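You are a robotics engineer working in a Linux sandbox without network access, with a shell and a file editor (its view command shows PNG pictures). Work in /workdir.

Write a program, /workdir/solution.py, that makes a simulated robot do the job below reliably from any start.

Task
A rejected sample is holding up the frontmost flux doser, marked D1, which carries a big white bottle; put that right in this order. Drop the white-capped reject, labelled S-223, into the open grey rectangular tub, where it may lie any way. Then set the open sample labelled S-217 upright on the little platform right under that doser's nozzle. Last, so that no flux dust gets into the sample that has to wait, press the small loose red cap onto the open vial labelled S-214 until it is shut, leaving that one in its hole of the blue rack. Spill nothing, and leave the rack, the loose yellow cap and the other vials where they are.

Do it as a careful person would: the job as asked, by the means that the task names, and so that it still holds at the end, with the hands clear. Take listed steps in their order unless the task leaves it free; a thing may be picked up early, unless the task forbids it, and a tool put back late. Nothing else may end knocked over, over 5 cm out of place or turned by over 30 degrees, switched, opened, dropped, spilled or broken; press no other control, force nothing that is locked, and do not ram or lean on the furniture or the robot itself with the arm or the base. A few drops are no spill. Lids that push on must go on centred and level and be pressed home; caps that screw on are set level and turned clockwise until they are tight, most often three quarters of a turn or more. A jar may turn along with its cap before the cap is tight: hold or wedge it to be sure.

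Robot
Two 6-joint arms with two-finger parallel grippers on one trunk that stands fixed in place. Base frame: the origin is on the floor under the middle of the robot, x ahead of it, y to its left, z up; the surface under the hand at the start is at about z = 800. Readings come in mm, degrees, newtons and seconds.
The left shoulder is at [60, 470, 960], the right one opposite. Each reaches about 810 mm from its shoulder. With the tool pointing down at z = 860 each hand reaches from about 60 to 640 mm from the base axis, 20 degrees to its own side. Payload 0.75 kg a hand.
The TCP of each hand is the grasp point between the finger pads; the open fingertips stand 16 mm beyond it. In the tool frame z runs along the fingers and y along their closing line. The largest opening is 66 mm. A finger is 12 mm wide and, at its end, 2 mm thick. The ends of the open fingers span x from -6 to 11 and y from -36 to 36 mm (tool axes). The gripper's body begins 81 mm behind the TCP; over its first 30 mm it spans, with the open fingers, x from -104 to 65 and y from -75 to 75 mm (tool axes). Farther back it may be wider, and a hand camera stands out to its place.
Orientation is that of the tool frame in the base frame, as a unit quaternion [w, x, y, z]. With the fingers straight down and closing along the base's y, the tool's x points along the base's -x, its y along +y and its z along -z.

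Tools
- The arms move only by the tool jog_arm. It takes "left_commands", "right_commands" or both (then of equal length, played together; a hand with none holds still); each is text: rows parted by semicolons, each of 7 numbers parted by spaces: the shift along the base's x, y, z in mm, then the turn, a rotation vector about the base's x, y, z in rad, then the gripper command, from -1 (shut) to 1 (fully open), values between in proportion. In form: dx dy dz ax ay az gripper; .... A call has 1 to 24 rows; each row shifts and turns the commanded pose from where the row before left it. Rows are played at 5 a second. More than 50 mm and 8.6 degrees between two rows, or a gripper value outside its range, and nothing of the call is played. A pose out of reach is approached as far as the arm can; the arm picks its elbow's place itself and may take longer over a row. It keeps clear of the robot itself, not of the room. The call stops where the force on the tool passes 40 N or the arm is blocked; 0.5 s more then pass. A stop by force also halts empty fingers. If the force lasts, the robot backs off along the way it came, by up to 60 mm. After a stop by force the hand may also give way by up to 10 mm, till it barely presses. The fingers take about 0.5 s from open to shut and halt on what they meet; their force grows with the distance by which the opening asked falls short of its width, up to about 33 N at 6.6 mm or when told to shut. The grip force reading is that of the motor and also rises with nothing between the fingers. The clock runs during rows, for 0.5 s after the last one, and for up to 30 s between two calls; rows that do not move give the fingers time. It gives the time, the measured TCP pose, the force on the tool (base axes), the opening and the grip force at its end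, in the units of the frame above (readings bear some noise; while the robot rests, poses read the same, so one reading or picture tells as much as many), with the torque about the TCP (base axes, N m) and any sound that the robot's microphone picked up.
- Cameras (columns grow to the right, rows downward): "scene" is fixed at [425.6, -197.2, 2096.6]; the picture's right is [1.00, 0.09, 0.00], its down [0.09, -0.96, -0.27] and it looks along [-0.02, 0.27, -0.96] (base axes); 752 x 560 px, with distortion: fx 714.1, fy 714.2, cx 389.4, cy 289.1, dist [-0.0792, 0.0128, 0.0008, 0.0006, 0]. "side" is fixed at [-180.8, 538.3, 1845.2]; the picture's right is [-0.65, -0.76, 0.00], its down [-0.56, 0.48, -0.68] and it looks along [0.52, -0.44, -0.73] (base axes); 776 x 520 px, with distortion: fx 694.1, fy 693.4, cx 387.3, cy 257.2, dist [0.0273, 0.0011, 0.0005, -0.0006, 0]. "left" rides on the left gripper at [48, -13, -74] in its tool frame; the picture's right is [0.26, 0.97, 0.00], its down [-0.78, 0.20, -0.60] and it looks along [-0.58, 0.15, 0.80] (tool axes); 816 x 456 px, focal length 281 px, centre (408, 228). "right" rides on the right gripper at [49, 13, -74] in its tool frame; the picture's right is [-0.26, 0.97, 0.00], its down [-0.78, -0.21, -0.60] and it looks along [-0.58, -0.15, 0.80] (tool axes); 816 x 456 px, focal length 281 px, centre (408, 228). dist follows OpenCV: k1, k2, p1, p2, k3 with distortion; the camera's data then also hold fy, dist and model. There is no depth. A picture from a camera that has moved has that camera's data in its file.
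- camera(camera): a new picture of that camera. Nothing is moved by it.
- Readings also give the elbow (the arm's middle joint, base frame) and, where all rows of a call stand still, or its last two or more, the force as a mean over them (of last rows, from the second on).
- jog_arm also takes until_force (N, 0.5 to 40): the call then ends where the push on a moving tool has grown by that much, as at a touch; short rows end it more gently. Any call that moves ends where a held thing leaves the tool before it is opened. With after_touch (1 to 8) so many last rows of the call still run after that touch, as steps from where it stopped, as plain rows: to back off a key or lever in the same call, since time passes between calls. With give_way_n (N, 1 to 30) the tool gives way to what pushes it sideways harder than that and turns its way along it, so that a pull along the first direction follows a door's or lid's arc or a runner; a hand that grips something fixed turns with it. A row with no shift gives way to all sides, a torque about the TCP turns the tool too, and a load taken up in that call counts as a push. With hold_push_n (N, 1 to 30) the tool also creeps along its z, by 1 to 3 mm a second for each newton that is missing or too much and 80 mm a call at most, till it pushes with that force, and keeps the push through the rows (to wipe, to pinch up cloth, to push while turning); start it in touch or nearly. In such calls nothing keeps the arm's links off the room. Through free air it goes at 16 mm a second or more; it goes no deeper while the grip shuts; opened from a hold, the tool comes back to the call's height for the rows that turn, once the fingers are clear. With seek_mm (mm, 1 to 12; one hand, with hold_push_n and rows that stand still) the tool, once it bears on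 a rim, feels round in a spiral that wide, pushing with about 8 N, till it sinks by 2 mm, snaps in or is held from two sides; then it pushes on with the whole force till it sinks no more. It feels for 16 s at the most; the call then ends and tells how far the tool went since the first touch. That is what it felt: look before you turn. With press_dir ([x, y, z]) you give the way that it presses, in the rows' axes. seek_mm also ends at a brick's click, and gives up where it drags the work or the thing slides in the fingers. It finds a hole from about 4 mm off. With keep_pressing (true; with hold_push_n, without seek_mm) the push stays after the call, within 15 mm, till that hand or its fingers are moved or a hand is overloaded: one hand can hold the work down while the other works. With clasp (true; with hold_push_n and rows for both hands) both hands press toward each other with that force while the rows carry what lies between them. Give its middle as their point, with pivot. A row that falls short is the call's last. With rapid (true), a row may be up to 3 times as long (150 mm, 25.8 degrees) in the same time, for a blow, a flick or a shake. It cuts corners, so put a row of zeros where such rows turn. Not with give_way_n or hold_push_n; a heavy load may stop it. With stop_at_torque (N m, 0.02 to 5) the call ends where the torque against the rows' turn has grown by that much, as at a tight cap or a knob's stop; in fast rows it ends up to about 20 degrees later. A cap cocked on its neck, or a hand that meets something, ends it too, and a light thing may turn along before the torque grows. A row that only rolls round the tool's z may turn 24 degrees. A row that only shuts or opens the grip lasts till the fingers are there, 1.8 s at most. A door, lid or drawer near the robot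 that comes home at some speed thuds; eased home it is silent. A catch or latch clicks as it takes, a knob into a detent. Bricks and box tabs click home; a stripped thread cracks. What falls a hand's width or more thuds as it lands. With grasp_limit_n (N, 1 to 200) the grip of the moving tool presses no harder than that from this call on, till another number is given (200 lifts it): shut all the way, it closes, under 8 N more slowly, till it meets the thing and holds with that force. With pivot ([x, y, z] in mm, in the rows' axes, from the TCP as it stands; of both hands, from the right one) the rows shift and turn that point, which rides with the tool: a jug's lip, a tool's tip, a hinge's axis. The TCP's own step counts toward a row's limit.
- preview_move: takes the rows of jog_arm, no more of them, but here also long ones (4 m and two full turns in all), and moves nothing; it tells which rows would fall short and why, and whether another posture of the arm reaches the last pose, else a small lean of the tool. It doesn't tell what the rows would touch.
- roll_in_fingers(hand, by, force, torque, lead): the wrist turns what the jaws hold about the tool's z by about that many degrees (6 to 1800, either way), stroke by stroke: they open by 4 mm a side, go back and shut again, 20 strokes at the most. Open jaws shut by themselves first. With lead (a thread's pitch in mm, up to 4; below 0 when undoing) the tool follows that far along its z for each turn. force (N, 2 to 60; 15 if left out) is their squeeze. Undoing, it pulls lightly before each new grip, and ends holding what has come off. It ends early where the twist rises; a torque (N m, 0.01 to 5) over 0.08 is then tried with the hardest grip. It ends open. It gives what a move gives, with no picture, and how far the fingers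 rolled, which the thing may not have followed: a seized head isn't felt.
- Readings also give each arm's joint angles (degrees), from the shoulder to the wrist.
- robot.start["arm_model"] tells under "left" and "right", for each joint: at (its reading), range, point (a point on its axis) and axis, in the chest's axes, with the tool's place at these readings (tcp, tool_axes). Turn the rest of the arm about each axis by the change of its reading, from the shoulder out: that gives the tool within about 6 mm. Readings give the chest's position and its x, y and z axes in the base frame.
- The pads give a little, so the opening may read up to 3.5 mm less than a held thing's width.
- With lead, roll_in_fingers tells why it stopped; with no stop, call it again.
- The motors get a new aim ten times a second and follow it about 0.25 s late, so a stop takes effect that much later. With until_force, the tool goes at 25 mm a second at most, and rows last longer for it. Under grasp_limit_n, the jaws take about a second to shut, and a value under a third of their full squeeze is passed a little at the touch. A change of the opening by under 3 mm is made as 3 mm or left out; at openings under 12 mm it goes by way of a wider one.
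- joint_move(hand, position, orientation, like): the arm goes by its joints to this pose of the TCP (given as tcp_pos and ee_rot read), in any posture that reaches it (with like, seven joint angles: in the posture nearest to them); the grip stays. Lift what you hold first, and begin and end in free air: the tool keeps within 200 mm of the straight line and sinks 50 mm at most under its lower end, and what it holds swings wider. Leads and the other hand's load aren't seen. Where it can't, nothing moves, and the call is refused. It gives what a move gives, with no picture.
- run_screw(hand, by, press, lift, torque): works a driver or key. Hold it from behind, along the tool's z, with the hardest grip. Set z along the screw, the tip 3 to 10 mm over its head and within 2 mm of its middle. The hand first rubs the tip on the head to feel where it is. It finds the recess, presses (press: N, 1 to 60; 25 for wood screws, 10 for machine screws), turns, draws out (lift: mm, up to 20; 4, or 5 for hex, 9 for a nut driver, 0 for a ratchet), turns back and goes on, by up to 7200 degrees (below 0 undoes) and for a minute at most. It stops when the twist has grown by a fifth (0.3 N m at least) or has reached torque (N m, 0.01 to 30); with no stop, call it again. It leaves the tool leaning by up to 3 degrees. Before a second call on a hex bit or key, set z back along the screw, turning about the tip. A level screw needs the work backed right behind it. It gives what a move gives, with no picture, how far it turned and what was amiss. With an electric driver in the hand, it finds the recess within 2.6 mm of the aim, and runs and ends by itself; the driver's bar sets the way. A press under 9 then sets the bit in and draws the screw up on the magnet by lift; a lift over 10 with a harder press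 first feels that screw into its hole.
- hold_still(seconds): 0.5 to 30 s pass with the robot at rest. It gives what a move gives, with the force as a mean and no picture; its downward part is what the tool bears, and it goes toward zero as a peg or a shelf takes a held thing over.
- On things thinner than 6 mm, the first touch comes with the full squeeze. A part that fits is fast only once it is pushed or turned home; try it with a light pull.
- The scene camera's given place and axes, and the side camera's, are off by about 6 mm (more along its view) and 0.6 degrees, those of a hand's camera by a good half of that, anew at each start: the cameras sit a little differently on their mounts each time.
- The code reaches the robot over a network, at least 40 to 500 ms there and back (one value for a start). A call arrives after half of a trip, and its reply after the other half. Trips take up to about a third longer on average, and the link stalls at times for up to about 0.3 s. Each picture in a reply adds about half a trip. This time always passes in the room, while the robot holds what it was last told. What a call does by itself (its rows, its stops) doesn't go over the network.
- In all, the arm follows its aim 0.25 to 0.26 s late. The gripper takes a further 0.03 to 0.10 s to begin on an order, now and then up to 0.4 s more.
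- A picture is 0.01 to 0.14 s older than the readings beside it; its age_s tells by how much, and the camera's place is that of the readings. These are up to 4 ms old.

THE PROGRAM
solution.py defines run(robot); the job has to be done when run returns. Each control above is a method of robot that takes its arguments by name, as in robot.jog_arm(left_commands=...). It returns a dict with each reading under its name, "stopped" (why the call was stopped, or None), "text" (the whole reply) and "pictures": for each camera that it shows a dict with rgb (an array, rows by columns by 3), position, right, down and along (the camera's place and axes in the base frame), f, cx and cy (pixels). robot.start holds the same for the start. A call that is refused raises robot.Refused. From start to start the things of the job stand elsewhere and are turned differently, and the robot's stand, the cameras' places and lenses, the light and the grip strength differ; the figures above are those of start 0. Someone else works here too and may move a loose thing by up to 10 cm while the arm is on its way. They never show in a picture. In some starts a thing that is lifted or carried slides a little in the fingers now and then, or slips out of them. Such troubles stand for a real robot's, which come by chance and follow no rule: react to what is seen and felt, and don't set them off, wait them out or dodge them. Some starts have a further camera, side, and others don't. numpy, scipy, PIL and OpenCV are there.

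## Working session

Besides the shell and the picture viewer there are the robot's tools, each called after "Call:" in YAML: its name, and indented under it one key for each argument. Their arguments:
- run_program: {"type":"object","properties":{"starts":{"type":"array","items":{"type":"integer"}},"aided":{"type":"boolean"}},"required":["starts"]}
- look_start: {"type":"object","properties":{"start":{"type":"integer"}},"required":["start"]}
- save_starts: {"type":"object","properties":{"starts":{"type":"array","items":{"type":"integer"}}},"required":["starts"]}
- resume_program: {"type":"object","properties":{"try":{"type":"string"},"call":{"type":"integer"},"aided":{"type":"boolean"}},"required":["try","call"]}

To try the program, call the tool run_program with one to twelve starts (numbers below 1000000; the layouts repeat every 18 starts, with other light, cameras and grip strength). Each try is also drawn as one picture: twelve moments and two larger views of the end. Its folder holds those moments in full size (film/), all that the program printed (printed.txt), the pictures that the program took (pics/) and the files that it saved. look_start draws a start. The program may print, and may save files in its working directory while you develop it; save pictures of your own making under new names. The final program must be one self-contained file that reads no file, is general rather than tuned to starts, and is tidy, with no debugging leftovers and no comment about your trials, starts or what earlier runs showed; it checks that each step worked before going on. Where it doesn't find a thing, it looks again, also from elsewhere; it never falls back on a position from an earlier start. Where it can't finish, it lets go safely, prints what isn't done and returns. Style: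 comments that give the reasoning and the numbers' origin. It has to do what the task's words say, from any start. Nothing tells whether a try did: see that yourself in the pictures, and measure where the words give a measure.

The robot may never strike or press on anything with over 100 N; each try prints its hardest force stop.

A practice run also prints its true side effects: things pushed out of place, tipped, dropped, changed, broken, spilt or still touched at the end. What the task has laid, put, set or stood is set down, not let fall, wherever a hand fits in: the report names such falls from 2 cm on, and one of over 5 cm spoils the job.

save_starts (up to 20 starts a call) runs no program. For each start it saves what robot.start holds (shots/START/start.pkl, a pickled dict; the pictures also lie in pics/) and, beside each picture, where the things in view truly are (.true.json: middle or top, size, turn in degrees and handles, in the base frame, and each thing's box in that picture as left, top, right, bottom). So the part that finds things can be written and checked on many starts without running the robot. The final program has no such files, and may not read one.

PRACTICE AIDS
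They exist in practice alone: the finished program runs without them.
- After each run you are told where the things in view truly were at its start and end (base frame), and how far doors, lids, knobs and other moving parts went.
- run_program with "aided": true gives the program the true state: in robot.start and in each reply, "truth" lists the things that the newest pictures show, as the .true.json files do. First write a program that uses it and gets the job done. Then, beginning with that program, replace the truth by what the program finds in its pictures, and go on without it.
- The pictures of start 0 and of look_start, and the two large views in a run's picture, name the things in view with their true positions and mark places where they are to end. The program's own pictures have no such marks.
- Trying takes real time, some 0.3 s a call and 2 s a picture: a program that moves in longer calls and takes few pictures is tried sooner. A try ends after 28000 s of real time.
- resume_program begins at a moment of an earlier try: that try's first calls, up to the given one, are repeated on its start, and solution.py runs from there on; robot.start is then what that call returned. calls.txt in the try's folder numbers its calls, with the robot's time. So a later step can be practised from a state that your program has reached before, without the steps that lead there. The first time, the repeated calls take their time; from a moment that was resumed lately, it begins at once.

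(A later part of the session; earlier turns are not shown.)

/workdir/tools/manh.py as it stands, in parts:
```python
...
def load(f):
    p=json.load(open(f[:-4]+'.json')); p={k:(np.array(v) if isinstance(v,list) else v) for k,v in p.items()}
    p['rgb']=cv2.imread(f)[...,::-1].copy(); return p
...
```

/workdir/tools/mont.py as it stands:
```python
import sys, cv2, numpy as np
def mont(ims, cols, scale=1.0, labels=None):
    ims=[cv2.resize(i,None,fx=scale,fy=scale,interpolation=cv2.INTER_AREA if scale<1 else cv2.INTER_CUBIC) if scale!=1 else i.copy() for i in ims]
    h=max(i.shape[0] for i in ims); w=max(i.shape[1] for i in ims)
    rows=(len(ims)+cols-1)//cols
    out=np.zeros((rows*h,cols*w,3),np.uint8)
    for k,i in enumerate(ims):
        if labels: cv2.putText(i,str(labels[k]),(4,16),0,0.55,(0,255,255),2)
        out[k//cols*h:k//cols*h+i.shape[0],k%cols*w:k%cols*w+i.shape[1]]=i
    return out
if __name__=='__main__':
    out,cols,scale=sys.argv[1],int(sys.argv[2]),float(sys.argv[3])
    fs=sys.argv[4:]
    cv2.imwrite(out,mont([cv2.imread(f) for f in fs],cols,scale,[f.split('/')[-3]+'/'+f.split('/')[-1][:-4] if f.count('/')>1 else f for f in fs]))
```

```bash
cd /workdir && cat src/d_arm.py
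```

```text
# ---------------------------------------------------------------------------
# The arms
# ---------------------------------------------------------------------------
# A pose is (x, y, z, azimuth, pitch) in mm and degrees: the TCP, the compass direction in
# which the fingers lean, and how far they point down. They always close on the level.
def pose_of(point, azimuth, pitch):
    return np.r_[point, azimuth, pitch].astype(float)


def shifted(pose, by):
    return pose + np.r_[by, 0, 0]


def tool_axes(pose):
    return about(2, np.radians(pose[..., 3])) @ about(1, np.radians(pose[..., 4] + 90))


def aimed(point, azimuth, pitch, held):
    """The pose that puts a place on the tool (held, in tool axes) at this point."""
    pose = pose_of(point, azimuth, pitch)
    return shifted(pose, -tool_axes(pose) @ held)


def between(a, b, mm, degrees):
    """Poses from just after a up to b, in steps no longer than these."""
    n = int(max(np.linalg.norm((b - a)[:3]) / mm, np.hypot(*(b - a)[3:]) / degrees)) + 1
    return a + (b - a) * np.arange(1, n + 1)[:, None] / n


def eased(a, b, mm):
    """Like between, with the last step split in three that get shorter."""
    poses = np.r_[[a], between(a, b, mm, mm / 4)]
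    return np.r_[poses[1:-1], b + (poses[-2] - b) * np.array([[0.4], [0.12], [0]])]


class Linkage:
    """One arm's geometry, taken from the robot's own arm model.

    Joints, in radians: base, shoulder, elbow, forearm roll, wrist pitch, wrist roll.
    """

    def __init__(self, start, hand):
        model = start["arm_model"][hand]
        points = np.array(model["point"], float)
        self.shoulder = np.array(start["chest position"]) + points[1]
        self.upper = np.linalg.norm(points[3] - points[1])
        self.fore = np.linalg.norm(points[5] - points[3])
        self.hand = np.linalg.norm(np.array(model["tcp"]) - points[5])

    def forward(self, q):
        """(elbow, wrist, TCP, tool axes) for joints q."""
        base = about(2, q[..., 0])
        elbow = self.shoulder + (base @ about(1, q[..., 1]))[..., 2] * self.upper
        forearm = base @ about(1, q[..., 1] + q[..., 2] - np.pi / 2)
        wrist = elbow + forearm[..., 0] * self.fore
        axes = forearm @ about(0, q[..., 3]) @ about(1, q[..., 4]) @ about(0, q[..., 5]) @ about(1, np.pi / 2)
        return elbow, wrist, wrist + axes[..., 2] * self.hand, axes

    def inverse(self, tcp, axes):
        """Joints with the elbow up and the wrist bent forward; the elbow is straight beyond reach."""
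        w = tcp - axes[..., 2] * self.hand - self.shoulder
        d = np.linalg.norm(w, axis=-1)
        a, b = self.upper, self.fore
        base = np.arctan2(w[..., 1], w[..., 0])
        shoulder = np.arccos(w[..., 2] / d) - np.arccos(np.clip((a * a + d * d - b * b) / (2 * a * d), -1, 1))
        elbow = np.pi - np.arccos(np.clip((a * a + b * b - d * d) / (2 * a * b), -1, 1))
        forearm = about(2, base) @ about(1, shoulder + elbow - np.pi / 2)
        m = np.swapaxes(forearm, -1, -2) @ axes @ about(1, -np.pi / 2)
        return np.stack([base, shoulder, elbow, np.arctan2(m[..., 1, 0], -m[..., 2, 0]),
                         np.arccos(np.clip(m[..., 0, 0], -1, 1)), np.arctan2(m[..., 0, 1], m[..., 0, 2])], -1)

    def levers(self, q):
        """The TCP's shift per radian of each joint, as columns."""
        return (self.forward(q + np.eye(6) * 1e-5)[2] - self.forward(q)[2]).T * 1e5

    def torques(self, q, point, force):
        """The joints' torques (N m) that make the place `point` of the tool push with this force."""
        _, _, tcp, axes = self.forward(np.r_[[q], q + np.eye(6) * 1e-5])
        places = tcp + axes @ point
        return (places[1:] - places[0]) @ force * 100

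    @staticmethod
    def slack(q):
        """Degrees left to the nearest joint limit, to a straight elbow or to a straight wrist."""
        low, high = (-150, -80, 14, -170, 14, -170), (150, 78, 138, 170, 121, 170)
        q = np.degrees(q)
        return np.minimum(q - low, high - q).min(-1)

    @staticmethod
    def over_trunk(wrist):
        """Millimetres to spare between the wrist and the trunk's plate (x under 88, z under 882),
        from which the robot keeps the wrist's middle 55 mm away."""
        return np.hypot(np.maximum(wrist[..., 0] - 88, 0), np.maximum(wrist[..., 2] - 882, 0)) - 55


def hand_hull(gap):
    """Points on the hand's outside in tool axes: (body, fingers). The sizes are those of the
    robot's description, and for the parts behind it as measured in the fixed cameras."""
    rail = grid([-26, 30], span(75, 18.75), [-108, -76])
    wrist = grid([-25, 25], [-32, 0, 32], [-215, -190, -165, -140, -115])
    bracket = np.array([(x, y, z) for y in (-23, 0, 23)
                        for x, z in ((-88, -92), (-106, -112), (-106, -132), (-75, -150), (-55, -112))])
    camera = grid([40, 65], [-26, 0, 26], [-95, -72])
    fingers = np.array([(x * side, (gap / 2 + y) * hand, z) for side in (-1, 1) for hand in (-1, 1)
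                        for x, y, z in ((6, 2, 16), (11, 7, -6), (19, 15, -32), (28, 24, -58), (28, 0, -58))])
    return np.r_[rail, wrist, bracket, camera], fingers


class Room:
    """The obstacles, as upright boxes."""

    def __init__(self, machine):
        self.boxes = {}
        for k, (x0, x1, y0, y1, *z) in enumerate(FIXED_BOXES):
            z0, z1 = z if len(z) == 2 else (BENCH_Z, z[0])
            middle = machine.to_world([(x0 + x1) / 2, (y0 + y1) / 2, 0])
            self.put(k, middle, machine.yaw, x1 - x0, y1 - y0, z1, z0)

    def put(self, name, middle, yaw, length, width, top, bottom=BENCH_Z):
        self.boxes[name] = (at_height(middle, (top + bottom) / 2), about(2, np.radians(yaw)),
                            np.array([length, width, top - bottom]) / 2)

    def distance(self, points, ignore=()):
        nearest = np.full(points.shape[:-1], np.inf)
        flat = points.reshape(-1, 3)
        low, high = flat.min(0), flat.max(0)
        for name, (middle, turn, half) in self.boxes.items():
            extent = np.abs(turn) @ half + 120  # farther boxes do not matter
            if name in ignore or (middle + extent < low).any() or (middle - extent > high).any():
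                continue
            over = np.abs((points - middle) @ turn) - half
            outside = np.sqrt((np.maximum(over, 0) ** 2).sum(-1))
            nearest = np.minimum(nearest, outside + np.minimum(over.max(-1), 0))
        return np.minimum(nearest, 120)


class Stuck(Exception):
    """A step cannot be done."""


class Arm:
    # The joints' friction leaves each joint behind its command. Rows: moving down (-) and up (+)
    # in angle; in degrees, as measured in slow steps. The shoulder's share when it lifts the arm
    # grows with the reach, and is added in lag().
    LAG = np.radians([[-0.05, 0.0, -0.6, -0.15, -0.25, 0.0], [0.15, -0.1, -0.1, 0.15, 0.1, 0.15]])
    LIFT_LAG = np.radians(0.0048)  # per mm of reach
    OPEN = 66.0

    def __init__(self, robot, hand):
        self.robot, self.hand = robot, hand
        self.link = Linkage(robot.start, hand)
        # What the hand's camera has shown of the readings' error: true = turn @ read, read + shift.
        self.turn, self.shift = np.eye(3), np.zeros(3)
        self.learnt = np.zeros((2, 6))
        self.rising = np.ones(6, int)
        self.opening = self.OPEN
        self.load = np.zeros((0, 3))  # points on a held thing, in tool axes
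        self.read(robot.start)
        self.command, self.unsure = self.q.copy(), False
        y = self.axes[:, 1]
        self.pose = pose_of(self.tcp, bearing(y) - 90, 90)

    def read(self, reply):
        w, x, y, z = reply[self.hand + "_ee_rot"]
        self.read_tcp = np.array(reply[self.hand + "_tcp_pos"], float)
        self.read_axes = Rotation.from_quat([x, y, z, w]).as_matrix()
        self.q = self.link.inverse(self.read_tcp, self.read_axes)
        self.gap = reply[self.hand + "_finger_gap"]
        self.force = np.array(reply[self.hand + "_wrist_force"], float)
        self.reply = reply  # DBG

    @property
    def tcp(self):
        return self.read_tcp + self.shift

    @property
    def axes(self):
        return self.turn @ self.read_axes

    @property
    def here(self):
        """The pose that the hand is at."""
        azimuth = self.pose[3] + (bearing(self.axes[:, 1]) - 90 - self.pose[3] + 180) % 360 - 180
        fingers = self.axes[:, 2]
        return pose_of(self.tcp, azimuth, np.degrees(np.arctan2(-fingers[2], fingers @ heading(azimuth))))

    def joints(self, poses):
        return self.link.inverse(poses[..., :3] - self.shift, self.turn.T @ tool_axes(poses))

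    # --- planning ---

    def clearance(self, room, poses, ignore=(), fingers=True, gap=None):
        """For each pose, the least distance of arm, hand and load from the obstacles;
        negative where the arm cannot take the pose."""
        q = self.joints(poses)
        elbow, wrist = (p + self.shift for p in self.link.forward(q)[:2])
        # Balls along the links: (share of the link, radius).
        upper, fore = np.array([(0.5, 30), (0.75, 30), (1, 52)]), np.array(
            [(0.15, 48), (0.3, 42), (0.45, 22), (0.6, 22), (0.72, 34), (0.86, 38), (1, 38)])
        balls = np.concatenate([a[..., None, :] + (b - a)[..., None, :] * parts[:, :1] for a, b, parts in
                                ((self.link.shoulder + 0 * elbow, elbow, upper), (elbow, wrist, fore))], -2)
        body, tips = hand_hull(max(self.gap, self.opening) if gap is None else gap)
        hull = np.r_[body, tips, self.load] if fingers else body
        hull = poses[..., None, :3] + hull @ np.swapaxes(tool_axes(poses), -1, -2)
        radii = np.r_[upper[:, 1], fore[:, 1], np.zeros(hull.shape[-2])]
        points = np.concatenate([balls, hull], -2)
        free = room.distance(points, ignore)
        if "bench" not in ignore:
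            free = np.minimum(free, points[..., 2] - BENCH_Z)
        slack = np.minimum(self.link.slack(q), self.link.over_trunk(wrist - self.shift))
        return np.where(slack < 0, slack - 50, (free - radii).min(-1))

    def best(self, room, plans, ignore=(), cost=0.0, enough=25.0, **hull):
        """(clearance, plan) of the best of these plans, each a list of poses."""
        plans = np.array(plans)
        free = self.clearance(room, plans, ignore, **hull).min(1)
        slack = self.link.slack(self.joints(plans)).min(1)
        k = (np.minimum(free, enough) + 0.4 * np.minimum(slack, 20) - cost).argmax()
        return float(free[k]), plans[k]

    def route(self, room, goal, margin=40.0):
        """Corners of a short way to the goal that keeps the margin where it can."""
        start = self.here
        ends = np.minimum(self.clearance(room, np.array([start, goal])), margin)

        def cost(a, b):
            poses = between(a, b, 15, 5)
            # Near either end no more room can be asked for than there is at that end.
            wanted = np.minimum(margin, np.minimum(*(room_there - 2 + 0.25 * np.linalg.norm(poses[:, :3] - end[:3], axis=1)
                                                     for room_there, end in zip(ends, (start, goal)))))
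            free = self.clearance(room, poses)
            jumps = np.abs(np.diff(self.joints(np.r_[[a], poses]), axis=0)).max() > 0.6
            if jumps or (free < np.minimum(wanted, 12)).any() or (free < -50).any():
                return np.inf
            return len(poses) + (np.maximum(wanted - free, 0) ** 2).sum() / 25

        direct = cost(start, goal)
        if direct < len(between(start, goal, 15, 5)) + 2:
            return [goal]
        # Otherwise search a graph of free poses scattered round both ends, and above them.
        random = np.random.default_rng(0)
        nodes = start + (goal - start) * random.choice([0, 0, 0.25, 0.5, 0.75, 1, 1], (900, 1))
        size = random.uniform(0.1, 1, (900, 1))
        nodes += size * random.uniform([-220, -220, -30, -50, -25], [120, 220, 380, 50, 25], (900, 5))
        if len(self.load):  # a load keeps its lean
            nodes[:, 4] = np.clip(nodes[:, 4], *sorted((start[4], goal[4])))
        raised = [shifted(end, UP * h) for end in (start, goal) for h in (50, 100, 170)]
        nodes = np.r_[raised, nodes]
        nodes = np.r_[[start, goal], nodes[self.clearance(room, nodes) > 0.7 * margin][:130]]
        # Edges start at their bare length and are only checked once a shortest way uses them.
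        steps = np.abs(nodes[:, None] - nodes)
        costs = np.maximum(np.linalg.norm(steps[..., :3], axis=2) / 15, np.hypot(steps[..., 3], steps[..., 4]) / 5)
        costs += np.maximum(np.abs(self.joints(nodes)[:, None] - self.joints(nodes)).max(2) - 3.3, 0) * 1e3 + 1
        checked = {}
        best = (direct, [goal])
        for _ in range(1500):
            before = dijkstra(costs, indices=0, return_predecessors=True)[1]
            way = [1]
            while way[0] > 0:
                way.insert(0, before[way[0]])
            if way[0] < 0:
                break
            edges = list(zip(way, way[1:]))
            if sum(costs[e] for e in edges) * 1.25 >= best[0]:
                break
            for i, j in edges:
                if (i, j) not in checked:
                    checked[i, j] = costs[i, j] = cost(nodes[i], nodes[j]) + 1
            total = sum(costs[e] for e in edges)
            if total < best[0]:
                best = (total, list(nodes[way[1:]]))
        if not np.isfinite(best[0]):
            raise Stuck("the %s arm finds no free way" % self.hand)
        return best[1]

    # --- moving ---

    def lag(self, q, rising):
        lag = (self.LAG + self.learnt)[rising, np.arange(6)]
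        if not rising[1]:
            lag[1] -= self.LIFT_LAG * apart(self.link.forward(q)[2], self.link.shoulder)
        return lag

    def rows(self, commands):
        """These joint commands as rows of jog_arm, each with the command that it ends at."""
        rows, last = [], self.command
        for q in commands:
            (p0, p1), (r0, r1) = self.link.forward(np.array([last, q]))[2:]
            shift, turn = p1 - p0, Rotation.from_matrix(r1 @ r0.T).as_rotvec()
            n = int(max(np.linalg.norm(shift) / 48, np.linalg.norm(turn) / 0.145)) + 1  # the limits of a row
            text = " ".join("%.5f" % v for v in (*shift / n, *turn / n, 2 * self.opening / self.OPEN - 1))
            rows += [(text, last + (q - last) * (k + 1) / n) for k in range(n)]
            last = q
        return rows

    def send(self, commands, **options):
        """Play these joint commands. Returns why the robot stopped early, or None."""
        rows = self.rows(commands)
        for k in range(0, len(rows), 24):
            call = rows[k:k + 24]
            reply = self.robot.jog_arm(**{self.hand + "_commands": ";".join(text for text, _ in call)}, **options)
            self.read(reply)
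            self.command = call[-1][1]
            LOG.append((self.hand, self.q, self.command, self.force, reply[self.hand + "_wrist_torque"], reply["stopped"], options))  # DBG
            if reply["stopped"] or "out of reach" in reply["text"]:
                note("stopped", reply["stopped"], [l for l in reply["text"].splitlines() if "reach" in l or "stop" in l])  # DBG
                # The robot has changed its command; the next free move shows by how much.
                self.command, self.unsure = self.q + self.resting(self.q), True
                return reply["stopped"] or "out of reach"
        return None

    def resting(self, q):
        """The lag in the middle of the friction's band, where the joints do not creep."""
        return (self.lag(q, np.zeros(6, int)) + self.lag(q, np.ones(6, int))) / 2

    def drive(self, path, learn=True):
        """Go through these joint angles with each joint's command led by its lag."""
        commands, last, rising = [], self.q, self.rising
        command, since = self.command, self.q  # since: where each joint last turned back
        for q in path:
            moves = np.abs(q - last) > 0.0004
            now = np.where(moves, q > last, rising).astype(int)
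            since = np.where(now != rising, last, since)
            if moves[1] and abs((last + self.lag(last, now) - command)[1]) > 0.012:
                # Take up the shoulder's wide band before the other joints set off.
                band = np.eye(6)[1] * (last + self.lag(last, now) - command)
                commands += [command + band * share for share in (0.65, 0.9)]
            rising, last = now, np.where(moves, q, last)
            command = np.where(moves, q + self.lag(q, rising), command)
            commands.append(command)
        self.rising = rising
        stopped = self.send(commands + [command, command])  # the arm follows late, and swings in
        if learn and not stopped:
            short = np.where(np.abs(last - since) > 0.0004, last - self.q, 0)
            if self.unsure:
                self.command, self.unsure = self.command - (last - self.q), False
            else:
                self.learnt[rising, np.arange(6)] += 0.6 * short
                self.learnt = np.clip(self.learnt, -0.02, 0.02)
        return stopped

    def follow(self, poses, learn=True):
        self.pose = np.array(poses[-1], float)
        stopped = self.drive(self.joints(np.asarray(poses)), learn)
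        note("   follow", self.hand, self.pose, "err", self.tcp - self.pose[:3], self.rising)  # DBG
        return stopped

    def slide(self, goal, step=12.0, learn=True):
        """A straight move that slows down at its end."""
        return self.follow(eased(self.here, goal, step), learn)

    def settle(self, tolerance=1.0, rise=0.0, tries=8):
        """Close in on the present pose, on the level to the tolerance and in height to twice that.

        In small steps the joints stick and then jump by half a degree, but after a run-up of a
        degree or so they land within about 0.5 mm of where they did before. So the three large
        joints repeat the same run-up with a corrected aim, while the wrist stays as it is.
        """
        inward = heading(bearing(self.link.shoulder - self.tcp))
        run_up = inward * 9 + np.cross(UP, inward) * 7 + UP * rise
        for left in range(tries, -1, -1):
            miss = self.pose[:3] - self.tcp
            near = max(np.hypot(miss[0], miss[1]), abs(miss[2]) / 2) < tolerance
            if near or not left:
                return near
            way = miss + run_up * np.array([[0.5], [1], [1], [0.7], [0.45], [0.25], [0.12], [0.04], [0]])
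            steps = np.linalg.solve(self.link.levers(self.q)[:, :3], way.T).T
            self.drive(self.q + np.pad(steps, ((0, 0), (0, 3))))
            note("      trim", 3, "err", self.tcp - self.pose[:3])  # DBG

    def travel(self, room, goal, step=30.0):
        poses, last = [], self.here
        for corner in self.route(room, goal):
            poses += list(eased(last, corner, step))  # slowing down keeps the corner sharp
            last = corner
        return self.follow(poses)

    def grip(self, opening, wait=3, **options):
        self.opening = opening
        return self.send([self.command] * wait, **options)
```

```bash
cd /workdir && cat src/e_job.py; cat src/z_probe.py; cat tools/build.py tools/dev.py tools/fake.py tools/log.py
```

```text
# ---------------------------------------------------------------------------
# The job
# ---------------------------------------------------------------------------
SIDE_PITCH = 25.0
CUP_BOX = 10


class Job:
    def __init__(self, robot):
        self.robot = robot
        self.left, self.right = Arm(robot, "left"), Arm(robot, "right")
        self.machine = find_machine(Picture(robot.start["pictures"]["scene"]))
        self.room = Room(self.machine)

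    def look(self, arm, tag):
        picture = Picture(self.robot.camera(camera=arm.hand)["pictures"][arm.hand])
        turn = picture.true_turn(self.machine.yaw)
        if turn is not None:
            arm.turn = turn
        picture.pos = arm.tcp + arm.turn @ (picture.pos - arm.read_tcp)
        picture.axes = arm.turn @ picture.axes
        note(tag, "turn", None if turn is None else np.degrees(Rotation.from_matrix(turn).as_rotvec()))  # DBG
        keep(tag, picture, arm, self.machine, truth=arm.reply.get("truth"))  # DBG
        return picture

    def park(self, arm):
        side = np.sign(arm.link.shoulder[1])
        arm.travel(self.room, pose_of([230, 520 * side, 1150], 0, 90))

    def survey(self):
        picture = Picture(self.robot.camera(camera="scene")["pictures"]["scene"])
        keep("scene", picture, None, self.machine)  # DBG
        m, room = self.machine, self.room
        places = m.to_world(grid(np.arange(-520, -40, 3), np.arange(-850, 150, 3), [BENCH_Z + TUB_H]))
        score, self.tub, self.tub_yaw = find_tub(picture, places[m.free_bench(places, 25)])
        room.put("tub", self.tub, self.tub_yaw, TUB_L, TUB_W, BENCH_Z + TUB_H)
        places = m.to_world(grid(np.arange(-520, -40, 2), np.arange(-430, 150, 2), [BENCH_Z + VIAL_H]))
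        score, self.sample = find_rims(picture, places[m.free_bench(places, 10)], 1)[0]
        room.put("sample", self.sample, 0, 31, 31, BENCH_Z + VIAL_H)
        self.cap = find_loose_cap(picture, m, "red")
        rack = find_rack(picture)
        room.put("rack", *rack, RACK_L, RACK_W, 870)
        places = (rack_holes(*rack)[:, None] + grid(span(6, 1.5), span(6, 1.5), [23])).reshape(-1, 3)
        rims = [p for s, p in find_rims(picture, places, 5) if s > 0.55]
        self.waiting = min(rims, key=lambda p: m.to_own(p)[0])

    def fix_on_doser(self, tag, reach, parts):
        arm = self.left
        picture = self.look(arm, tag)
        share, foot = locate(picture, lambda eye: doser_outline(eye, parts), self.machine.origin, reach, 0.6 * reach)
        arm.shift = arm.shift + self.machine.origin - foot
        note(tag, share, "off", foot - self.machine.origin, "shift", arm.shift)  # DBG
        return picture

    def doser_plan(self, height):
        seat = self.machine.origin + UP * (SEAT_Z + height)
        plans = [[pose_of(seat - heading(az) * (4 + back) + UP * up, az, SIDE_PITCH) for back, up in ((0, 0), (0, 21), (45, 21))]
                 for az in np.arange(0, 61, 2.5) + self.machine.yaw]
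        free, plan = self.left.best(self.room, plans, [CUP_BOX, 11, 12, 13, 14, 15], enough=50)
        note("doser plan", free, plan[0])  # DBG
        return plan[0]

    def take_reject(self):
        arm = self.left
        axis = self.machine.origin + UP * 1055
        free, (view,) = arm.best(self.room, [[pose_of(axis - heading(az) * 130, az, SIDE_PITCH)] for az in range(10, 70, 5)], enough=60)
        note("view", free, view)  # DBG
        arm.travel(self.room, view)
        self.fix_on_doser("far", 40, ("cup", "nozzle", "cap"))
        grasp = self.doser_plan(40)
        back = -heading(grasp[3])
        arm.travel(self.room, shifted(grasp, back * 50))
        self.fix_on_doser("near", 10, ("cup", "nozzle", "cap"))
        arm.slide(grasp)
        self.fix_on_doser("at", 8, ("cup", "nozzle", "cap"))
        arm.settle(1.5)
        arm.grip(0, 5)
        self.fix_on_doser("held", 8, ("cup", "nozzle", "cap"))
        note("gap", arm.gap, arm.reply["left_gripper_force"])  # DBG
        arm.slide(shifted(arm.here, UP * 20), 6)
        self.look(arm, "lifted")
        arm.slide(shifted(arm.pose, back * 50), 8)
        self.look(arm, "out")
        arm.load = grid([-25, 45], [-18, 18], [-20, 25])

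    def drop_reject(self):
        arm = self.left
        out = bearing(self.tub - arm.link.shoulder)
        options = grid(out + span(60, 10), [90, 80, 70, 60])
        plans = [[aimed(self.tub, az, pitch, [25, 0, 150]), pose_of(self.tub + UP * 70, az, 45), pose_of(self.tub + UP * 30, az, 38)] for az, pitch in options]
        free, (view, hover, low) = arm.best(self.room, plans, ["tub"], (90 - options[:, 1]) * 0.2 + np.abs(options[:, 0] - out - 30) * 0.05, enough=40)
        note("tub plan", free, view)  # DBG
        arm.travel(self.room, view)
        picture = self.look(arm, "tub_view")
        share, place = locate(picture, lambda eye: tub_outline(self.tub_yaw), self.tub, 25, 10)
        note("tub", share, place - self.tub)  # DBG
        arm.slide(hover, 25)
        self.look(arm, "tub_hover")
        arm.slide(low)
        self.look(arm, "tub_low")
        arm.grip(66, 4)
        arm.load = np.zeros((0, 3))
        arm.slide(hover)
        arm.slide(aimed(self.tub, view[3], view[4], [25, 0, 90]), 25)
        self.look(arm, "tub_after")

    def side_plan(self, rim):
        arm = self.left
        azimuths = np.arange(-90, 100, 5)
        plans = [[pose_of(rim + UP * (48 - VIAL_H + up) - heading(az) * 4, az, SIDE_PITCH) for up in (-2, 25, 55)] for az in azimuths]
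        return arm.best(self.room, plans, ["sample", "bench"], gap=56)

    def find_sample(self, tag, reach):
        picture = self.look(self.left, tag)
        share, place = locate(picture, rim_outline, self.sample, reach, min(reach, 12))
        self.left.shift = self.left.shift + self.sample - place
        note(tag, share, "off", place - self.sample, "shift", self.left.shift)  # DBG

    def take_sample(self):
        arm = self.left
        free, (grasp, _, above) = self.side_plan(self.sample)
        grasp = shifted(grasp, UP * 2)
        note("side plan", free, grasp)  # DBG
        arm.grip(56, 1)
        arm.travel(self.room, aimed(self.sample, grasp[3], 50, [0, 0, 90]))
        self.find_sample("vial_view", 25)
        arm.slide(above)
        self.find_sample("vial_above", 10)
        arm.slide(grasp)
        arm.settle(1.5, 4)
        self.look(arm, "vial_at")
        self.held = arm.axes.T @ (at_height(self.sample, BENCH_Z) - arm.tcp)
        arm.grip(0, 5)
        note("gap", arm.gap, self.held)  # DBG
        self.look(arm, "vial_held")
        arm.slide(shifted(grasp, UP * 30))
        self.look(arm, "vial_up30")
        arm.load = grid([-25, 45], [-18, 18], [-20, 35])
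        del self.room.boxes["sample"]

    def set_sample(self):
        arm = self.left
        seated = self.doser_plan(48)
        back = -heading(seated[3])
        arm.travel(self.room, shifted(seated, back * 60 + UP * 21))
        self.fix_on_doser("near2", 14, ("cup", "nozzle"))
        hover = aimed(self.machine.origin + UP * (SEAT_Z + 21), seated[3], SIDE_PITCH, self.held)
        arm.slide(shifted(hover, back * 25))
        self.fix_on_doser("near3", 6, ("cup", "nozzle"))
        arm.slide(hover, 8)
        self.fix_on_doser("over", 6, ("cup", "nozzle"))
        arm.settle(1.0)
        self.look(arm, "over2")
        arm.slide(shifted(hover, -UP * 11), 4)
        self.look(arm, "half")
        arm.slide(shifted(hover, -UP * 23), 4, learn=False)
        self.look(arm, "down")
        arm.grip(50, 4)
        arm.load = np.zeros((0, 3))
        self.look(arm, "open")
        arm.slide(shifted(seated, back * 50))
        self.look(arm, "after")
        self.park(arm)


def run(robot):
    job = Job(robot)
    job.park(job.left); job.park(job.right)
    job.survey()
    job.take_reject()
    job.drop_reject()
    job.take_sample()
    job.set_sample()


def run(robot):
    job = Job(robot)
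    job.park(job.left); job.park(job.right)
    job.survey()
    arm, room = job.right, job.room
    P = 65
    tip = np.array([4.0, 0, 16])  # the lowest corner of a fingertip
    def show(tag):
        note(tag, "tcp", arm.tcp, "here", arm.here[3:], "F", arm.force, "T", np.array(arm.reply["right_wrist_torque"])*100, "gap", arm.gap, "dq", np.degrees(arm.command - arm.q) * 10)
    foot = at_height(job.cap, BENCH_Z)
    azs = np.arange(-60, 91, 5)
    out = bearing(job.cap - arm.link.shoulder)
    free, (grasp, hover, view) = arm.best(room, [[aimed(foot + UP * h, az, P, tip) for h in (1, 22, 70)] for az in azs], ["bench"], np.abs(azs - out) * 0.05, gap=56)
    note("plan", free, grasp)
    arm.grip(56, 1)
    arm.travel(room, view)
    for tag, pose, reach in (("cap_view", hover, 30), ("cap_hover", None, 8)):
        picture = job.look(arm, tag)
        share, place = locate(picture, cap_outline, job.cap, reach)
        arm.shift = arm.shift + job.cap - place
        note(tag, share, place - job.cap)
        if pose is not None:
            arm.slide(pose)
    arm.slide(shifted(grasp, UP * 6), 6); arm.settle(1.2); show("low")
    arm.slide(shifted(grasp, -UP * 5), 4, learn=False); show("touch")
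    arm.send([arm.q + 0.3 * arm.resting(arm.q) + 0.7 * arm.lag(arm.q, np.array([1, 0, 0, 1, 0, 1])) * [0, 1, 1, 0, 1, 0]] * 2); show("eased")
    picture = job.look(arm, "cap_at")
    share, place = locate(picture, cap_outline, job.cap, 8)
    held = arm.axes.T @ (place - arm.tcp)
    note("at", share, place - job.cap, held)
    arm.grip(44, 2); show("44"); arm.grip(0, 4); show("shut")
    job.look(arm, "cap_held")
    arm.slide(hover)
    job.look(arm, "cap_up")
    held[1] = 0
    rim = job.waiting
    az = job.machine.yaw + 45
    def over(h): return aimed(rim + UP * (CAP_H + h), az, P, held)
    arm.travel(room, over(45))
    for h, nxt in ((45, 25), (25, 12), (12, 5), (5, None)):
        picture = job.look(arm, "rim_%d" % h)
        share, place = locate(picture, rim_outline, rim, 20 if h > 30 else 5)
        s2, cap = locate(picture, cap_outline, arm.tcp + arm.axes @ held, 6)
        note("rim", h, share, place - rim, "cap", s2, arm.axes.T @ (cap - arm.tcp))
        if h > 20: arm.shift = arm.shift + rim - place
        if h == 25: held[1] = (arm.axes.T @ (cap - arm.tcp))[1]
        if nxt: arm.slide(over(nxt), 6)
    arm.settle(0.8); show("settled"); job.look(arm, "rim_settled")
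    arm.slide(over(-8), 3, learn=False); show("down"); job.look(arm, "down")
    base = arm.q + arm.resting(arm.q)
    per_newton = arm.link.torques(arm.q, held, -UP) / [200, 200, 200, 40, 40, 40]
    for f in (4, 8, 12, 16, 20, 24, 28):
        arm.send([base + per_newton * f] * 2); show("push %d" % f)
        note([l for l in arm.reply["text"].splitlines() if "heard" in l], [(t["centre"], t["tilt"]) for t in arm.reply["truth"] if t["name"] in ("vial cap", "sample vial") and apart(t["centre"], rim) < 40])
        if "snap" in arm.reply["text"] or arm.force[2] > 30: break
    job.look(arm, "pushed")
    arm.send([arm.q + arm.resting(arm.q)] * 3); show("relaxed")
    arm.grip(44, 4); show("open")
    arm.slide(over(40)); show("up"); job.look(arm, "after")
    arm.slide(aimed(rim, az, 45, [0, 0, 70])); job.look(arm, "after2")
    pickle.dump(LOG, open('log.pkl', 'wb'))
import glob,sys,re
final='final' in sys.argv
fs=sorted(glob.glob('/workdir/src/[a-y]_*.py'))+([] if final else sorted(glob.glob('/workdir/src/z_*.py')))
t=''.join(open(f).read() for f in fs)
if final: t=''.join(l for l in t.splitlines(True) if '# DBG' not in l)
open('/workdir/solution.py','w').write(t)
import sys,time,glob,pickle,os; sys.path.insert(0,'/workdir/tools'); sys.path.insert(0,'/workdir')
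from common import *
from solution import *
def kept(f):
    d=pickle.load(open(f,'rb')); d['rgb']=cv2.imdecode(d['jpg'],1); return Picture(d),d
def shown(p,gamma=.7): return ((p.rgb[...,::-1]/255.)**gamma*255).astype(np.uint8).copy()
def draw(p,items,k=1,box=None,gamma=.7):
    im=shown(p,gamma); x0=y0=0
    if box: x0,y0,x1,y1=box; im=im[y0:y1,x0:x1]
    im=cv2.resize(im,None,fx=k,fy=k,interpolation=cv2.INTER_CUBIC)
    for j,pts in enumerate(items):
        for u in p.project(pts).reshape(-1,2):
            c=((u-[x0,y0]+.5)*k-.5)
            if np.abs(c).max()<5000: cv2.circle(im,tuple((c*16).astype(int)),16,[(0,0,255),(255,0,255),(0,255,255),(255,128,0)][j%4],-1,cv2.LINE_AA,4)
    return im
def last(n=1): return sorted(glob.glob('/workdir/runs/*'))[-n]
exec(open('/workdir/tools/dev.py').read())
import solution
solution.keep=lambda *a,**k:None
class Fake:
    def __init__(s,n): s.start=start(n)
    def camera(s,camera): return s.start
import sys,glob,re
n=sys.argv[1] if len(sys.argv)>1 else '1'
fs=sorted(glob.glob('/workdir/runs/*'))
fs=fs[-int(n):] if n.isdigit() and len(n)<3 else [f for f in fs if f.split('/')[-1].startswith(n)]
skip=sys.argv[2] if len(sys.argv)>2 else r'^   +(follow|trim)| turn \['
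for f in fs:
    print('==',f.split('/')[-1])
    for l in open(f+'/printed.txt'):
        if not re.search(skip,l): print(re.sub(r' +',' ',l.rstrip())[:230])
```

```bash
cd /workdir && cat src/z_debug.py tools/common.py tools/fitfinger.py; ls runs runs/* | head -80; python3 tools/log.py 014 | head -60
```

```text
np.set_printoptions(precision=1, suppress=True, linewidth=220)
def note(*a):
    print(*[("%.2f" % x) if isinstance(x, float) else x for x in a])
import pickle
_n=[0]
def keep(tag,p,arm=None,machine=None,**extra):
    _n[0]+=1
    d=dict(jpg=cv2.imencode('.png',p.rgb)[1],position=p.pos,right=p.axes[:,0],down=p.axes[:,1],along=p.axes[:,2],f=p.focal[0],fy=p.focal[1],cx=p.centre[0],cy=p.centre[1],dist=p.dist,**extra)
    if arm is not None: d.update(tcp=arm.tcp,axes=arm.axes,gap=arm.gap,shift=arm.shift,turn=arm.turn,hand=arm.hand,pose=arm.pose)
    if machine is not None: d.update(origin=machine.origin,yaw=machine.yaw)
    pickle.dump(d,open('k%03d_%s.pkl'%(_n[0],tag),'wb'))
LOG=[]
import sys, cv2, numpy as np, pickle, json, glob
from scipy.spatial.transform import Rotation as Rot
sys.path.insert(0,'/workdir/tools')
from mont import mont
from crop import proj, truth, crop
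np.set_printoptions(precision=1,suppress=True,linewidth=180)
def start(s): return pickle.load(open(f'/workdir/shots/{s}/start.pkl','rb'))
def D(s): return np.array([t for t in truth(s) if t['name']=='first doser stand'][0]['top'])*[1,1,0]
def ray(p,uv):
    uv=np.atleast_2d(np.array(uv,float))
    K=np.array([[p['f'],0,p['cx']],[0,p.get('fy',p['f']),p['cy']],[0,0,1]])
    n=cv2.undistortPoints(uv[:,None],K,np.array(p.get('dist',np.zeros(5)),float))[:,0]
    return n[:,:1]*np.array(p['right'])+n[:,1:]*np.array(p['down'])+np.array(p['along'])
def onz(p,uv,z):
    r=ray(p,uv); o=np.array(p['position']); return o+r*((z-o[2])/r[:,2:])
def ortho(p,z,x0,x1,y0,y1,res=1.0):
    xs=np.arange(x1,x0,-res);ys=np.arange(y1,y0,-res)
    Y,X=np.meshgrid(ys,xs)
    uv=proj(p,np.c_[X.ravel(),Y.ravel(),np.full(X.size,z)]).astype(np.float32).reshape(X.shape+(2,))
    return cv2.remap(p['rgb'],uv[...,0],uv[...,1],cv2.INTER_CUBIC)
exec(open('/workdir/tools/dev.py').read())
from scipy.optimize import least_squares
np.set_printoptions(precision=2)
def view(s,h):
    st=start(s); p=Picture(st['pictures'][h]); w,x,y,z=st[h+'_ee_rot']; A=Rotation.from_quat([x,y,z,w]).as_matrix(); t=np.array(st[h+'_tcp_pos'])
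    p.pos=A.T@(p.pos-t); p.axes=A.T@p.axes; p.layers={'grey':p.layers['grey']}
    return p,st[h+'_finger_gap']/2
def model(v,g):
    o=Outline(full=.2)
    for s in(-1,1):
        f=lambda x,y,z:(x,s*(g+y),z)
        o.line(f(v[0],v[1],15),f(v[2],v[3],-12),(1,0,0),12,EITHER)
        o.line(f(v[0]-1.5,v[4],v[8]),f(v[6]+1.5,v[4],v[8]),(0,0,1),6,EITHER)
        o.line(f(v[6],v[5],14),f(v[7],v[9],-25),(-1,0,0),14,EITHER)
    return o
v0=np.array([5.3,2,12,7,0,0,-5,-16,16.,2])
p,g=view(3,'right')
def P(u): return np.array(u)/1.5+[150,100]
T=[((520,87),(780,122)),((520,87),(522,131)),((522,131),(700,450)),((248,153),(0,298)),((248,153),(265,186)),((265,186),(215,450))]
def r(v):
    uv=p.project(model(v,g).points); out=[];k=0
    order=[3,4,5,0,1,2] if uv[0,0]<400 else range(6)
    for i,n in zip(order,(12,6,14)*2):
        a,b=P(T[i][0]),P(T[i][1]); d=(b-a)/np.linalg.norm(b-a); out+=list((uv[k:k+n]-a)@[d[1],-d[0]]); k+=n
    return np.r_[out,(v-v0)*.05]
v=np.array([8.1,3.98,13.4,16.26,0.,0.23,-2.16,-17.93,16,5.08])
V=[view(s,h) for s in range(0,40) for h in('left','right')]
for it in range(3):
    F=[locate(p,lambda e:model(v,g),np.zeros(3),10) for p,g in V]
    good=[i for i,f in enumerate(F) if f[0]>.75]; X=np.array([F[i][1] for i in good])
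    print('shares',np.percentile([f[0] for f in F],[0,5,20,50]),'mean',X.mean(0),'std',X.std(0),len(good))
    Tg=[]
    for i in good:
        p,g=V[i]; o=model(v,g); uv,n=o.pixels(p,F[i][1]); offs=span(2.5,.25)
        val=o.response(p,uv+offs[:,None,None]*n,n,1.2); b=val.argmax(0); Tg.append((uv+offs[b][:,None]*n,n,np.clip(val.max(0),0,1)))
    def res(x):
        vv=x[:10]; XX=x[10:].reshape(-1,3); pts={}
        out=[((V[i][0].project(pts.setdefault(V[i][1],None if V[i][1] in pts else model(vv,V[i][1]).points)+XX[k])-Tg[k][0])*Tg[k][1]).sum(1)*Tg[k][2] for k,i in enumerate(good)]
        return np.r_[np.concatenate(out),XX.mean(0)*[100,100,0],(vv-v)*.1,vv[4]*300,(vv[8]-16)*300,vv[5]*100]
    s=least_squares(res,np.r_[v,X.ravel()],loss='soft_l1',f_scale=.5,max_nfev=20); v=s.x[:10]; print(v,np.median(np.abs(s.fun)))
F=[locate(p,lambda e:model(v,g),np.zeros(3),10) for p,g in V]
for s in (3,9,11): print(s,F[2*s],F[2*s+1])
o=np.argsort([f[0] for f in F])[[0,1,2]]
cv2.imwrite('view/a.png',mont([draw(V[i][0],[model(v,V[i][1]).points+F[i][1]],1.2,(150,100,670,400),.5) for i in o],3,1,['%.2f %s'%F[i] for i in o]))
runs:
002_start9
003_start9
006_start9
007_start9
008_start9
009_start9
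010_start9
011_start9
012_start9
013_start11
013_start3
013_start9
014_start3
015_start9

runs/002_start9:
calls.txt
film
film.png
pics
printed.txt
solution.py

runs/003_start9:
calls.txt
film
film.png
pics
printed.txt
solution.py

runs/006_start9:
calls.txt
film
film.png
k001_far.pkl
k002_gap44.pkl
k003_gap22.pkl
k004_gap0.pkl
k005_gap66.pkl
k006_near.pkl
k007_near2.pkl
k008_at.pkl
k009_held.pkl
k010_lifted.pkl
k011_out.pkl
k012_tub_hover.pkl
k013_scene.pkl
k014_tub_hover2.pkl
k015_tub_low.pkl
k016_tub_after.pkl
k017_vial_hi.pkl
k018_vial_mid.pkl
k019_vial_lo.pkl
k020_vial_lo2.pkl
k021_vial_at.pkl
k022_vial_held.pkl
k023_vial_up30.pkl
k024_vial_up110.pkl
k025_far2.pkl
k026_near3.pkl
k027_over.pkl
pics
printed.txt
solution.py

runs/007_start9:
calls.txt
film
film.png
pics
printed.txt
solution.py

runs/008_start9:
calls.txt
film
film.png
pics
== 014_start3
plan 28.74 [ 350.8 -198.9 817.2 90. 65. ]
cap_view 1.00 [-1.6 29.2 1.1]
cap_hover 1.00 [-0.9 1.5 -1.1]
low tcp [ 350.5 -198.2 823.2] here [90.3 64.9] F [-9.4 -8.2 3.5] T [ 3. -12. -4.] gap 56.20 dq [ 2.5 2.6 -8. -8.8 -3.9 8.9]
touch tcp [ 349.7 -199.1 816.2] here [90.4 64.7] F [-4.4 -6.3 17.1] T [-23. 55. 29.] gap 56.50 dq [ 3.2 10. -2.8 -5.9 -7.6 6.6]
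at 0.99 [-0.3 0.9 -0.1] [-0.2 -0.9 9.5]
stopped stopped in row 1 (right hand): the force on the tool passed its limit at 40 N (the readings are from after the stop); the commanded pose is now the measured one ['stops so far: 1, the hardest at 40 N', 'stopped in row 1 (r
shut tcp [ 348.8 -198.9 816.2] here [89.9 64.6] F [-0.5 -0.4 0. ] T [ 1. -33. -28.] gap 47.90 dq [ 0.9 -7.6 -4.4 -3.2 -0.3 2.2]
rim 45 0.99 [ 0.8 -2. 3.3] cap 0.90 [ 0.8 -0.6 9.4]
rim 25 0.72 [-0.2 -0.3 -0.4] cap 0.85 [ 0.8 -1.3 10.4]
rim 12 0.49 [-0.7 0.5 0.2] cap 0.83 [ 0.5 -0.8 9.9]
rim 5 0.27 [-1.4 -0.1 0.8] cap 0.81 [ 0.2 -1.2 10.4]
settled tcp [ 543. -299.5 886.9] here [45.1 65.2] F [1.7 1.4 6.1] T [-17. 33. 11.] gap 35.30 dq [-3.5 0.2 -1.1 7.7 -1.1 -9. ]
down tcp [ 544.8 -299.1 879.1] here [44.8 64.5] F [2.6 1.1 9.5] T [-8. 35. 10.] gap 35.30 dq [ -3. 3.9 1.6 5.6 -3.1 -11.1]
push 8 tcp [ 545.7 -299.1 878.6] here [44.8 63.8] F [-0.6 -0.2 12.6] T [-10. 35. 8.] gap 35.30 dq [-2.4 4. -0.9 2.4 3.6 -7. ]
['time_s: 45.4', 'stops so far: 1, the hardest at 40 N']
push 16 tcp [ 548.4 -297.3 878.2] here [44.8 62.8] F [-1.8 -0.3 18.4] T [ 4. 46. 4.] gap 35.30 dq [-2.5 3. -3.8 -6.3 18.2 2.3]
['time_s: 48.6', 'stops so far: 1, the hardest at 40 N']
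push 26 tcp [ 553.8 -294.9 871.8] here [44.9 60.8] F [-7.3 -1.9 31.9] T [-14. 53. 13.] gap 35.30 dq [ -2.7 -4.4 -12.4 -22.7 54.4 22.6]
['time_s: 51.7', 'heard: snap', 'stops so far: 1, the hardest at 40 N']
stopped stopped in row 2 (right hand): the force on the tool passed its limit at 40 N (the readings are from after the stop); the commanded pose is now the measured one ['stops so far: 2, the hardest at 40 N', 'stopped in row 2 (r
open tcp [ 550.2 -296.3 855.9] here [45.4 62.1] F [2.6 1.5 2.6] T [ 4. 22. 7.] gap 44.60 dq [ -1.4 -11.6 -5.5 3. 1.3 -3.5]
up tcp [ 541.8 -301.1 919.6] here [45.4 65.8] F [-0.3 -0.4 -8.5] T [ 16. -32. -9.] gap 44.30 dq [ 0.3 -23.2 -10.1 -1.5 3.6 1.5]
```

```bash
cd /workdir && python3 tools/log.py 013 | head -90; python3 - <<'E'
import json
d=json.load(open('/workdir/shots/3/pics/000_scene.true.json')) if False else None
import glob
f=glob.glob('/workdir/shots/3/**/*scene*.true.json',recursive=True)[0]
d=json.load(open(f))
for t in (d if isinstance(d,list) else d.get('things',d)): print(t)
E
```

```text
== 013_start11
view 67.65 [ 590.7 322.8 1055. 25. 25. ]
far 0.80 off [-10.8 -20.4 3.4] shift [10.8 20.4 -3.4]
doser plan 42.52 [ 705.4 375.2 1035. 39.7 25. ]
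near 0.72 off [4.1 1.3 0.2] shift [ 6.7 19.2 -3.6]
at 0.44 off [3.3 3.9 1.8] shift [ 3.4 15.3 -5.4]
held 0.40 off [-0.3 -0.1 0.1] shift [ 3.7 15.4 -5.5]
gap 29.20 24.80
tub plan 56.68 [ 419. 80.9 1061.5 -15.8 70. ]
tub 0.42 [ 5.3 -0.5 -6.8]
side plan 66.86 [370.1 236.5 848. 25. 25. ]
vial_view 0.99 off [-2.6 -4.7 -0.8] shift [ 6.3 20.1 -4.7]
vial_above 0.37 off [ 1.9 1.6 -4.7] shift [ 4.3 18.5 -0. ]
gap 30.30 [41.2 -0.5 24.9]
doser plan 12.35 [ 705.4 375.2 1043. 39.7 25. ]
near2 0.57 off [-4.1 -1.7 3.5] shift [ 8.4 20.3 -3.5]
near3 0.59 off [4.2 4.2 4.6] shift [ 4.2 16.1 -8.1]
over 0.37 off [0.5 0.8 0.9] shift [ 3.7 15.3 -9. ]
== 013_start3
view 66.07 [ 589. 140.4 1055. 25. 25. ]
far 0.84 off [-6.9 32.7 -5.7] shift [ 6.9 -32.7 5.7]
doser plan 28.22 [ 703. 194.2 1035. 17.6 25. ]
near 0.70 off [3.1 4. 0.1] shift [ 3.9 -36.7 5.7]
at 0.44 off [3.8 1. 0.7] shift [ 0.1 -37.7 4.9]
held 0.37 off [ 0.1 0.2 -2.3] shift [ -0.1 -37.9 7.2]
gap 28.80 30.00
tub plan 68.00 [ 303.7 -65.4 1054.4 -32.9 60. ]
tub 0.75 [ 7.2 -7.5 3.8]
side plan 25.30 [400. 51.7 848. -80. 25. ]
vial_view 1.00 off [ 7.2 -7.8 13.6] shift [ -7.2 -30.1 -6.3]
vial_above 0.66 off [ 5.7 -1.8 1. ] shift [-12.9 -28.3 -7.3]
gap 29.50 [43.2 -0.4 24. ]
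doser plan 14.02 [ 702.9 194.7 1043. 10.1 25. ]
near2 0.49 off [-9.4 10.8 -6.9] shift [ -3.4 -39.2 -0.5]
near3 0.45 off [-2.3 -1.3 -1.5] shift [ -1.1 -37.9 1. ]
over 0.33 off [-0.1 -0. -0.8] shift [ -1.1 -37.9 1.8]
== 013_start9
view 68.00 [ 600. 269.1 1055. 25. 25. ]
far 0.81 off [-18.2 -7.9 -0.5] shift [18.2 7.9 0.5]
doser plan 37.97 [ 714.4 321.9 1035. 31.7 25. ]
near 0.73 off [ 2.3 1.4 -0.8] shift [15.9 6.5 1.3]
at 0.52 off [3.4 2.8 0.5] shift [12.5 3.7 0.8]
held 0.29 off [-2.4 -2.7 -1.6] shift [15. 6.5 2.4]
gap 29.70 24.40
tub plan 68.00 [ 383.5 38.1 1064.1 -23.1 80. ]
tub 0.42 [11.1 3.7 1.9]
side plan 68.00 [296.2 183. 848. 25. 25. ]
vial_view 0.82 off [ 7.1 -2.6 8.5] shift [ 7.9 9. -6. ]
vial_above 0.23 off [ 1.6 0.1 -1.9] shift [ 6.3 8.9 -4.2]
gap 29.30 [41.4 -0.3 23.9]
doser plan 14.14 [ 713.9 323.2 1043. 11.7 25. ]
near2 0.60 off [-10.8 4.3 -5.9] shift [17.1 4.6 1.7]
near3 0.54 off [3.8 1.5 2.1] shift [13.3 3.1 -0.4]
over 0.35 off [ 0.4 0.3 -0.4] shift [12.9 2.8 -0.1]
{'name': 'rejected sample vial', 'centre': [706.0, 220.0, 1026.0], 'size': [32.0, 31.0, 62.0], 'yaw': -90.0, 'tilt': 0, 'foot_top_z': [995.0, 1057.0], 'box': [245, 97, 267, 116]}
{'name': 'reject tub', 'centre': [350.0, -71.0, 856.0], 'size': [85.0, 70.0, 112.0], 'yaw': -57.0, 'tilt': 0, 'foot_top_z': [800.0, 912.0], 'box': [427, 278, 493, 342]}
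{'name': 'sample vial', 'centre': [401.0, 72.0, 831.0], 'size': [32.0, 31.0, 62.0], 'yaw': -36.0, 'tilt': 0, 'foot_top_z': [800.0, 862.0], 'box': [364, 282, 383, 303]}
{'name': 'first doser stand', 'top': [706.0, 220.0, 995.0], 'size': [35.0, 35.0], 'yaw': -90.0}
{'name': 'sample vial', 'centre': [546.0, -272.0, 835.0], 'size': [32.0, 31.0, 62.0], 'yaw': -90.0, 'tilt': 0, 'foot_top_z': [804.0, 866.0], 'box': [544, 178, 565, 200]}
{'name': 'front mixer cup', 'centre': [481.0, 333.0, 1206.0], 'moves': 'turns', 'axis': [0.0, -0.44, 0.9], 'pivot': [481.0, 323.0, 1226.0], 'now': 0.0, 'shut_open': [0.0, 360.0], 'box': [136, 203, 171, 239]}
{'name': 'front clamp shoe', 'centre': [471.0, 353.0, 1273.0], 'moves': 'slides', 'axis': [0.0, -0.44, 0.9], 'now': -0.0, 'shut_open': [0.0, 4.0]}
{'name': 'front mixer clamp', 'centre': [471.0, 334.0, 1268.0], 'handles': [[471.0, 346.0, 1276.0]], 'moves': 'turns', 'axis': [0.0, 0.44, -0.9], 'pivot': [471.0, 343.0, 1236.0], 'now': 0.0, 'shut_open': [0.0, 155.0], 'box': [132, 217, 146, 231]}
{'name': 'vial cap', 'centre': [350.0, -400.0, 804.0], 'size': [37.0, 36.0, 8.0], 'yaw': -90.0, 'tilt': 0, 'foot_top_z': [800.0, 808.0], 'box': [622, 281, 642, 301]}
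{'name': 'jar lid', 'centre': [560.0, -490.0, 859.0], 'size': [56.0, 56.0, 13.0], 'yaw': -90.0, 'tilt': 0, 'foot_top_z': [852.0, 865.0], 'box': [656, 151, 689, 184]}
{'name': 'vial cap', 'centre': [546.0, -356.0, 865.0], 'size': [37.0, 36.0, 8.0], 'yaw': -90.0, 'tilt': 0, 'foot_top_z': [861.0, 869.0], 'box': [591, 172, 613, 193]}
{'name': 'jar lid', 'centre': [560.0, -575.0, 859.0], 'size': [56.0, 56.0, 13.0], 'yaw': -90.0, 'tilt': 0, 'foot_top_z': [852.0, 865.0], 'box': [700, 147, 734, 179]}
{'name': 'iron ore jar', 'centre': [560.0, -490.0, 831.0], 'size': [50.0, 48.0, 62.0], 'yaw': -90.0, 'tilt': 0, 'foot_top_z': [800.0, 862.0], 'box': [648, 163, 672, 189]}
{'name': 'dosed sample vial', 'centre': [546.0, -356.0, 835.0], 'size': [32.0, 31.0, 62.0], 'yaw': -90.0, 'tilt': 0, 'foot_top_z': [804.0, 866.0], 'box': [589, 181, 602, 195]}
{'name': 'limestone jar', 'centre': [560.0, -575.0, 831.0], 'size': [50.0, 48.0, 62.0], 'yaw': -90.0, 'tilt': 0, 'foot_top_z': [800.0, 862.0], 'box': [691, 157, 717, 184]}
{'name': 'small vial rack', 'centre': [567.0, -335.0, 821.0], 'size': [174.0, 86.0, 43.0], 'yaw': -90.0, 'tilt': 0, 'foot_top_z': [800.0, 843.0], 'box': [530, 148, 635, 210]}
```

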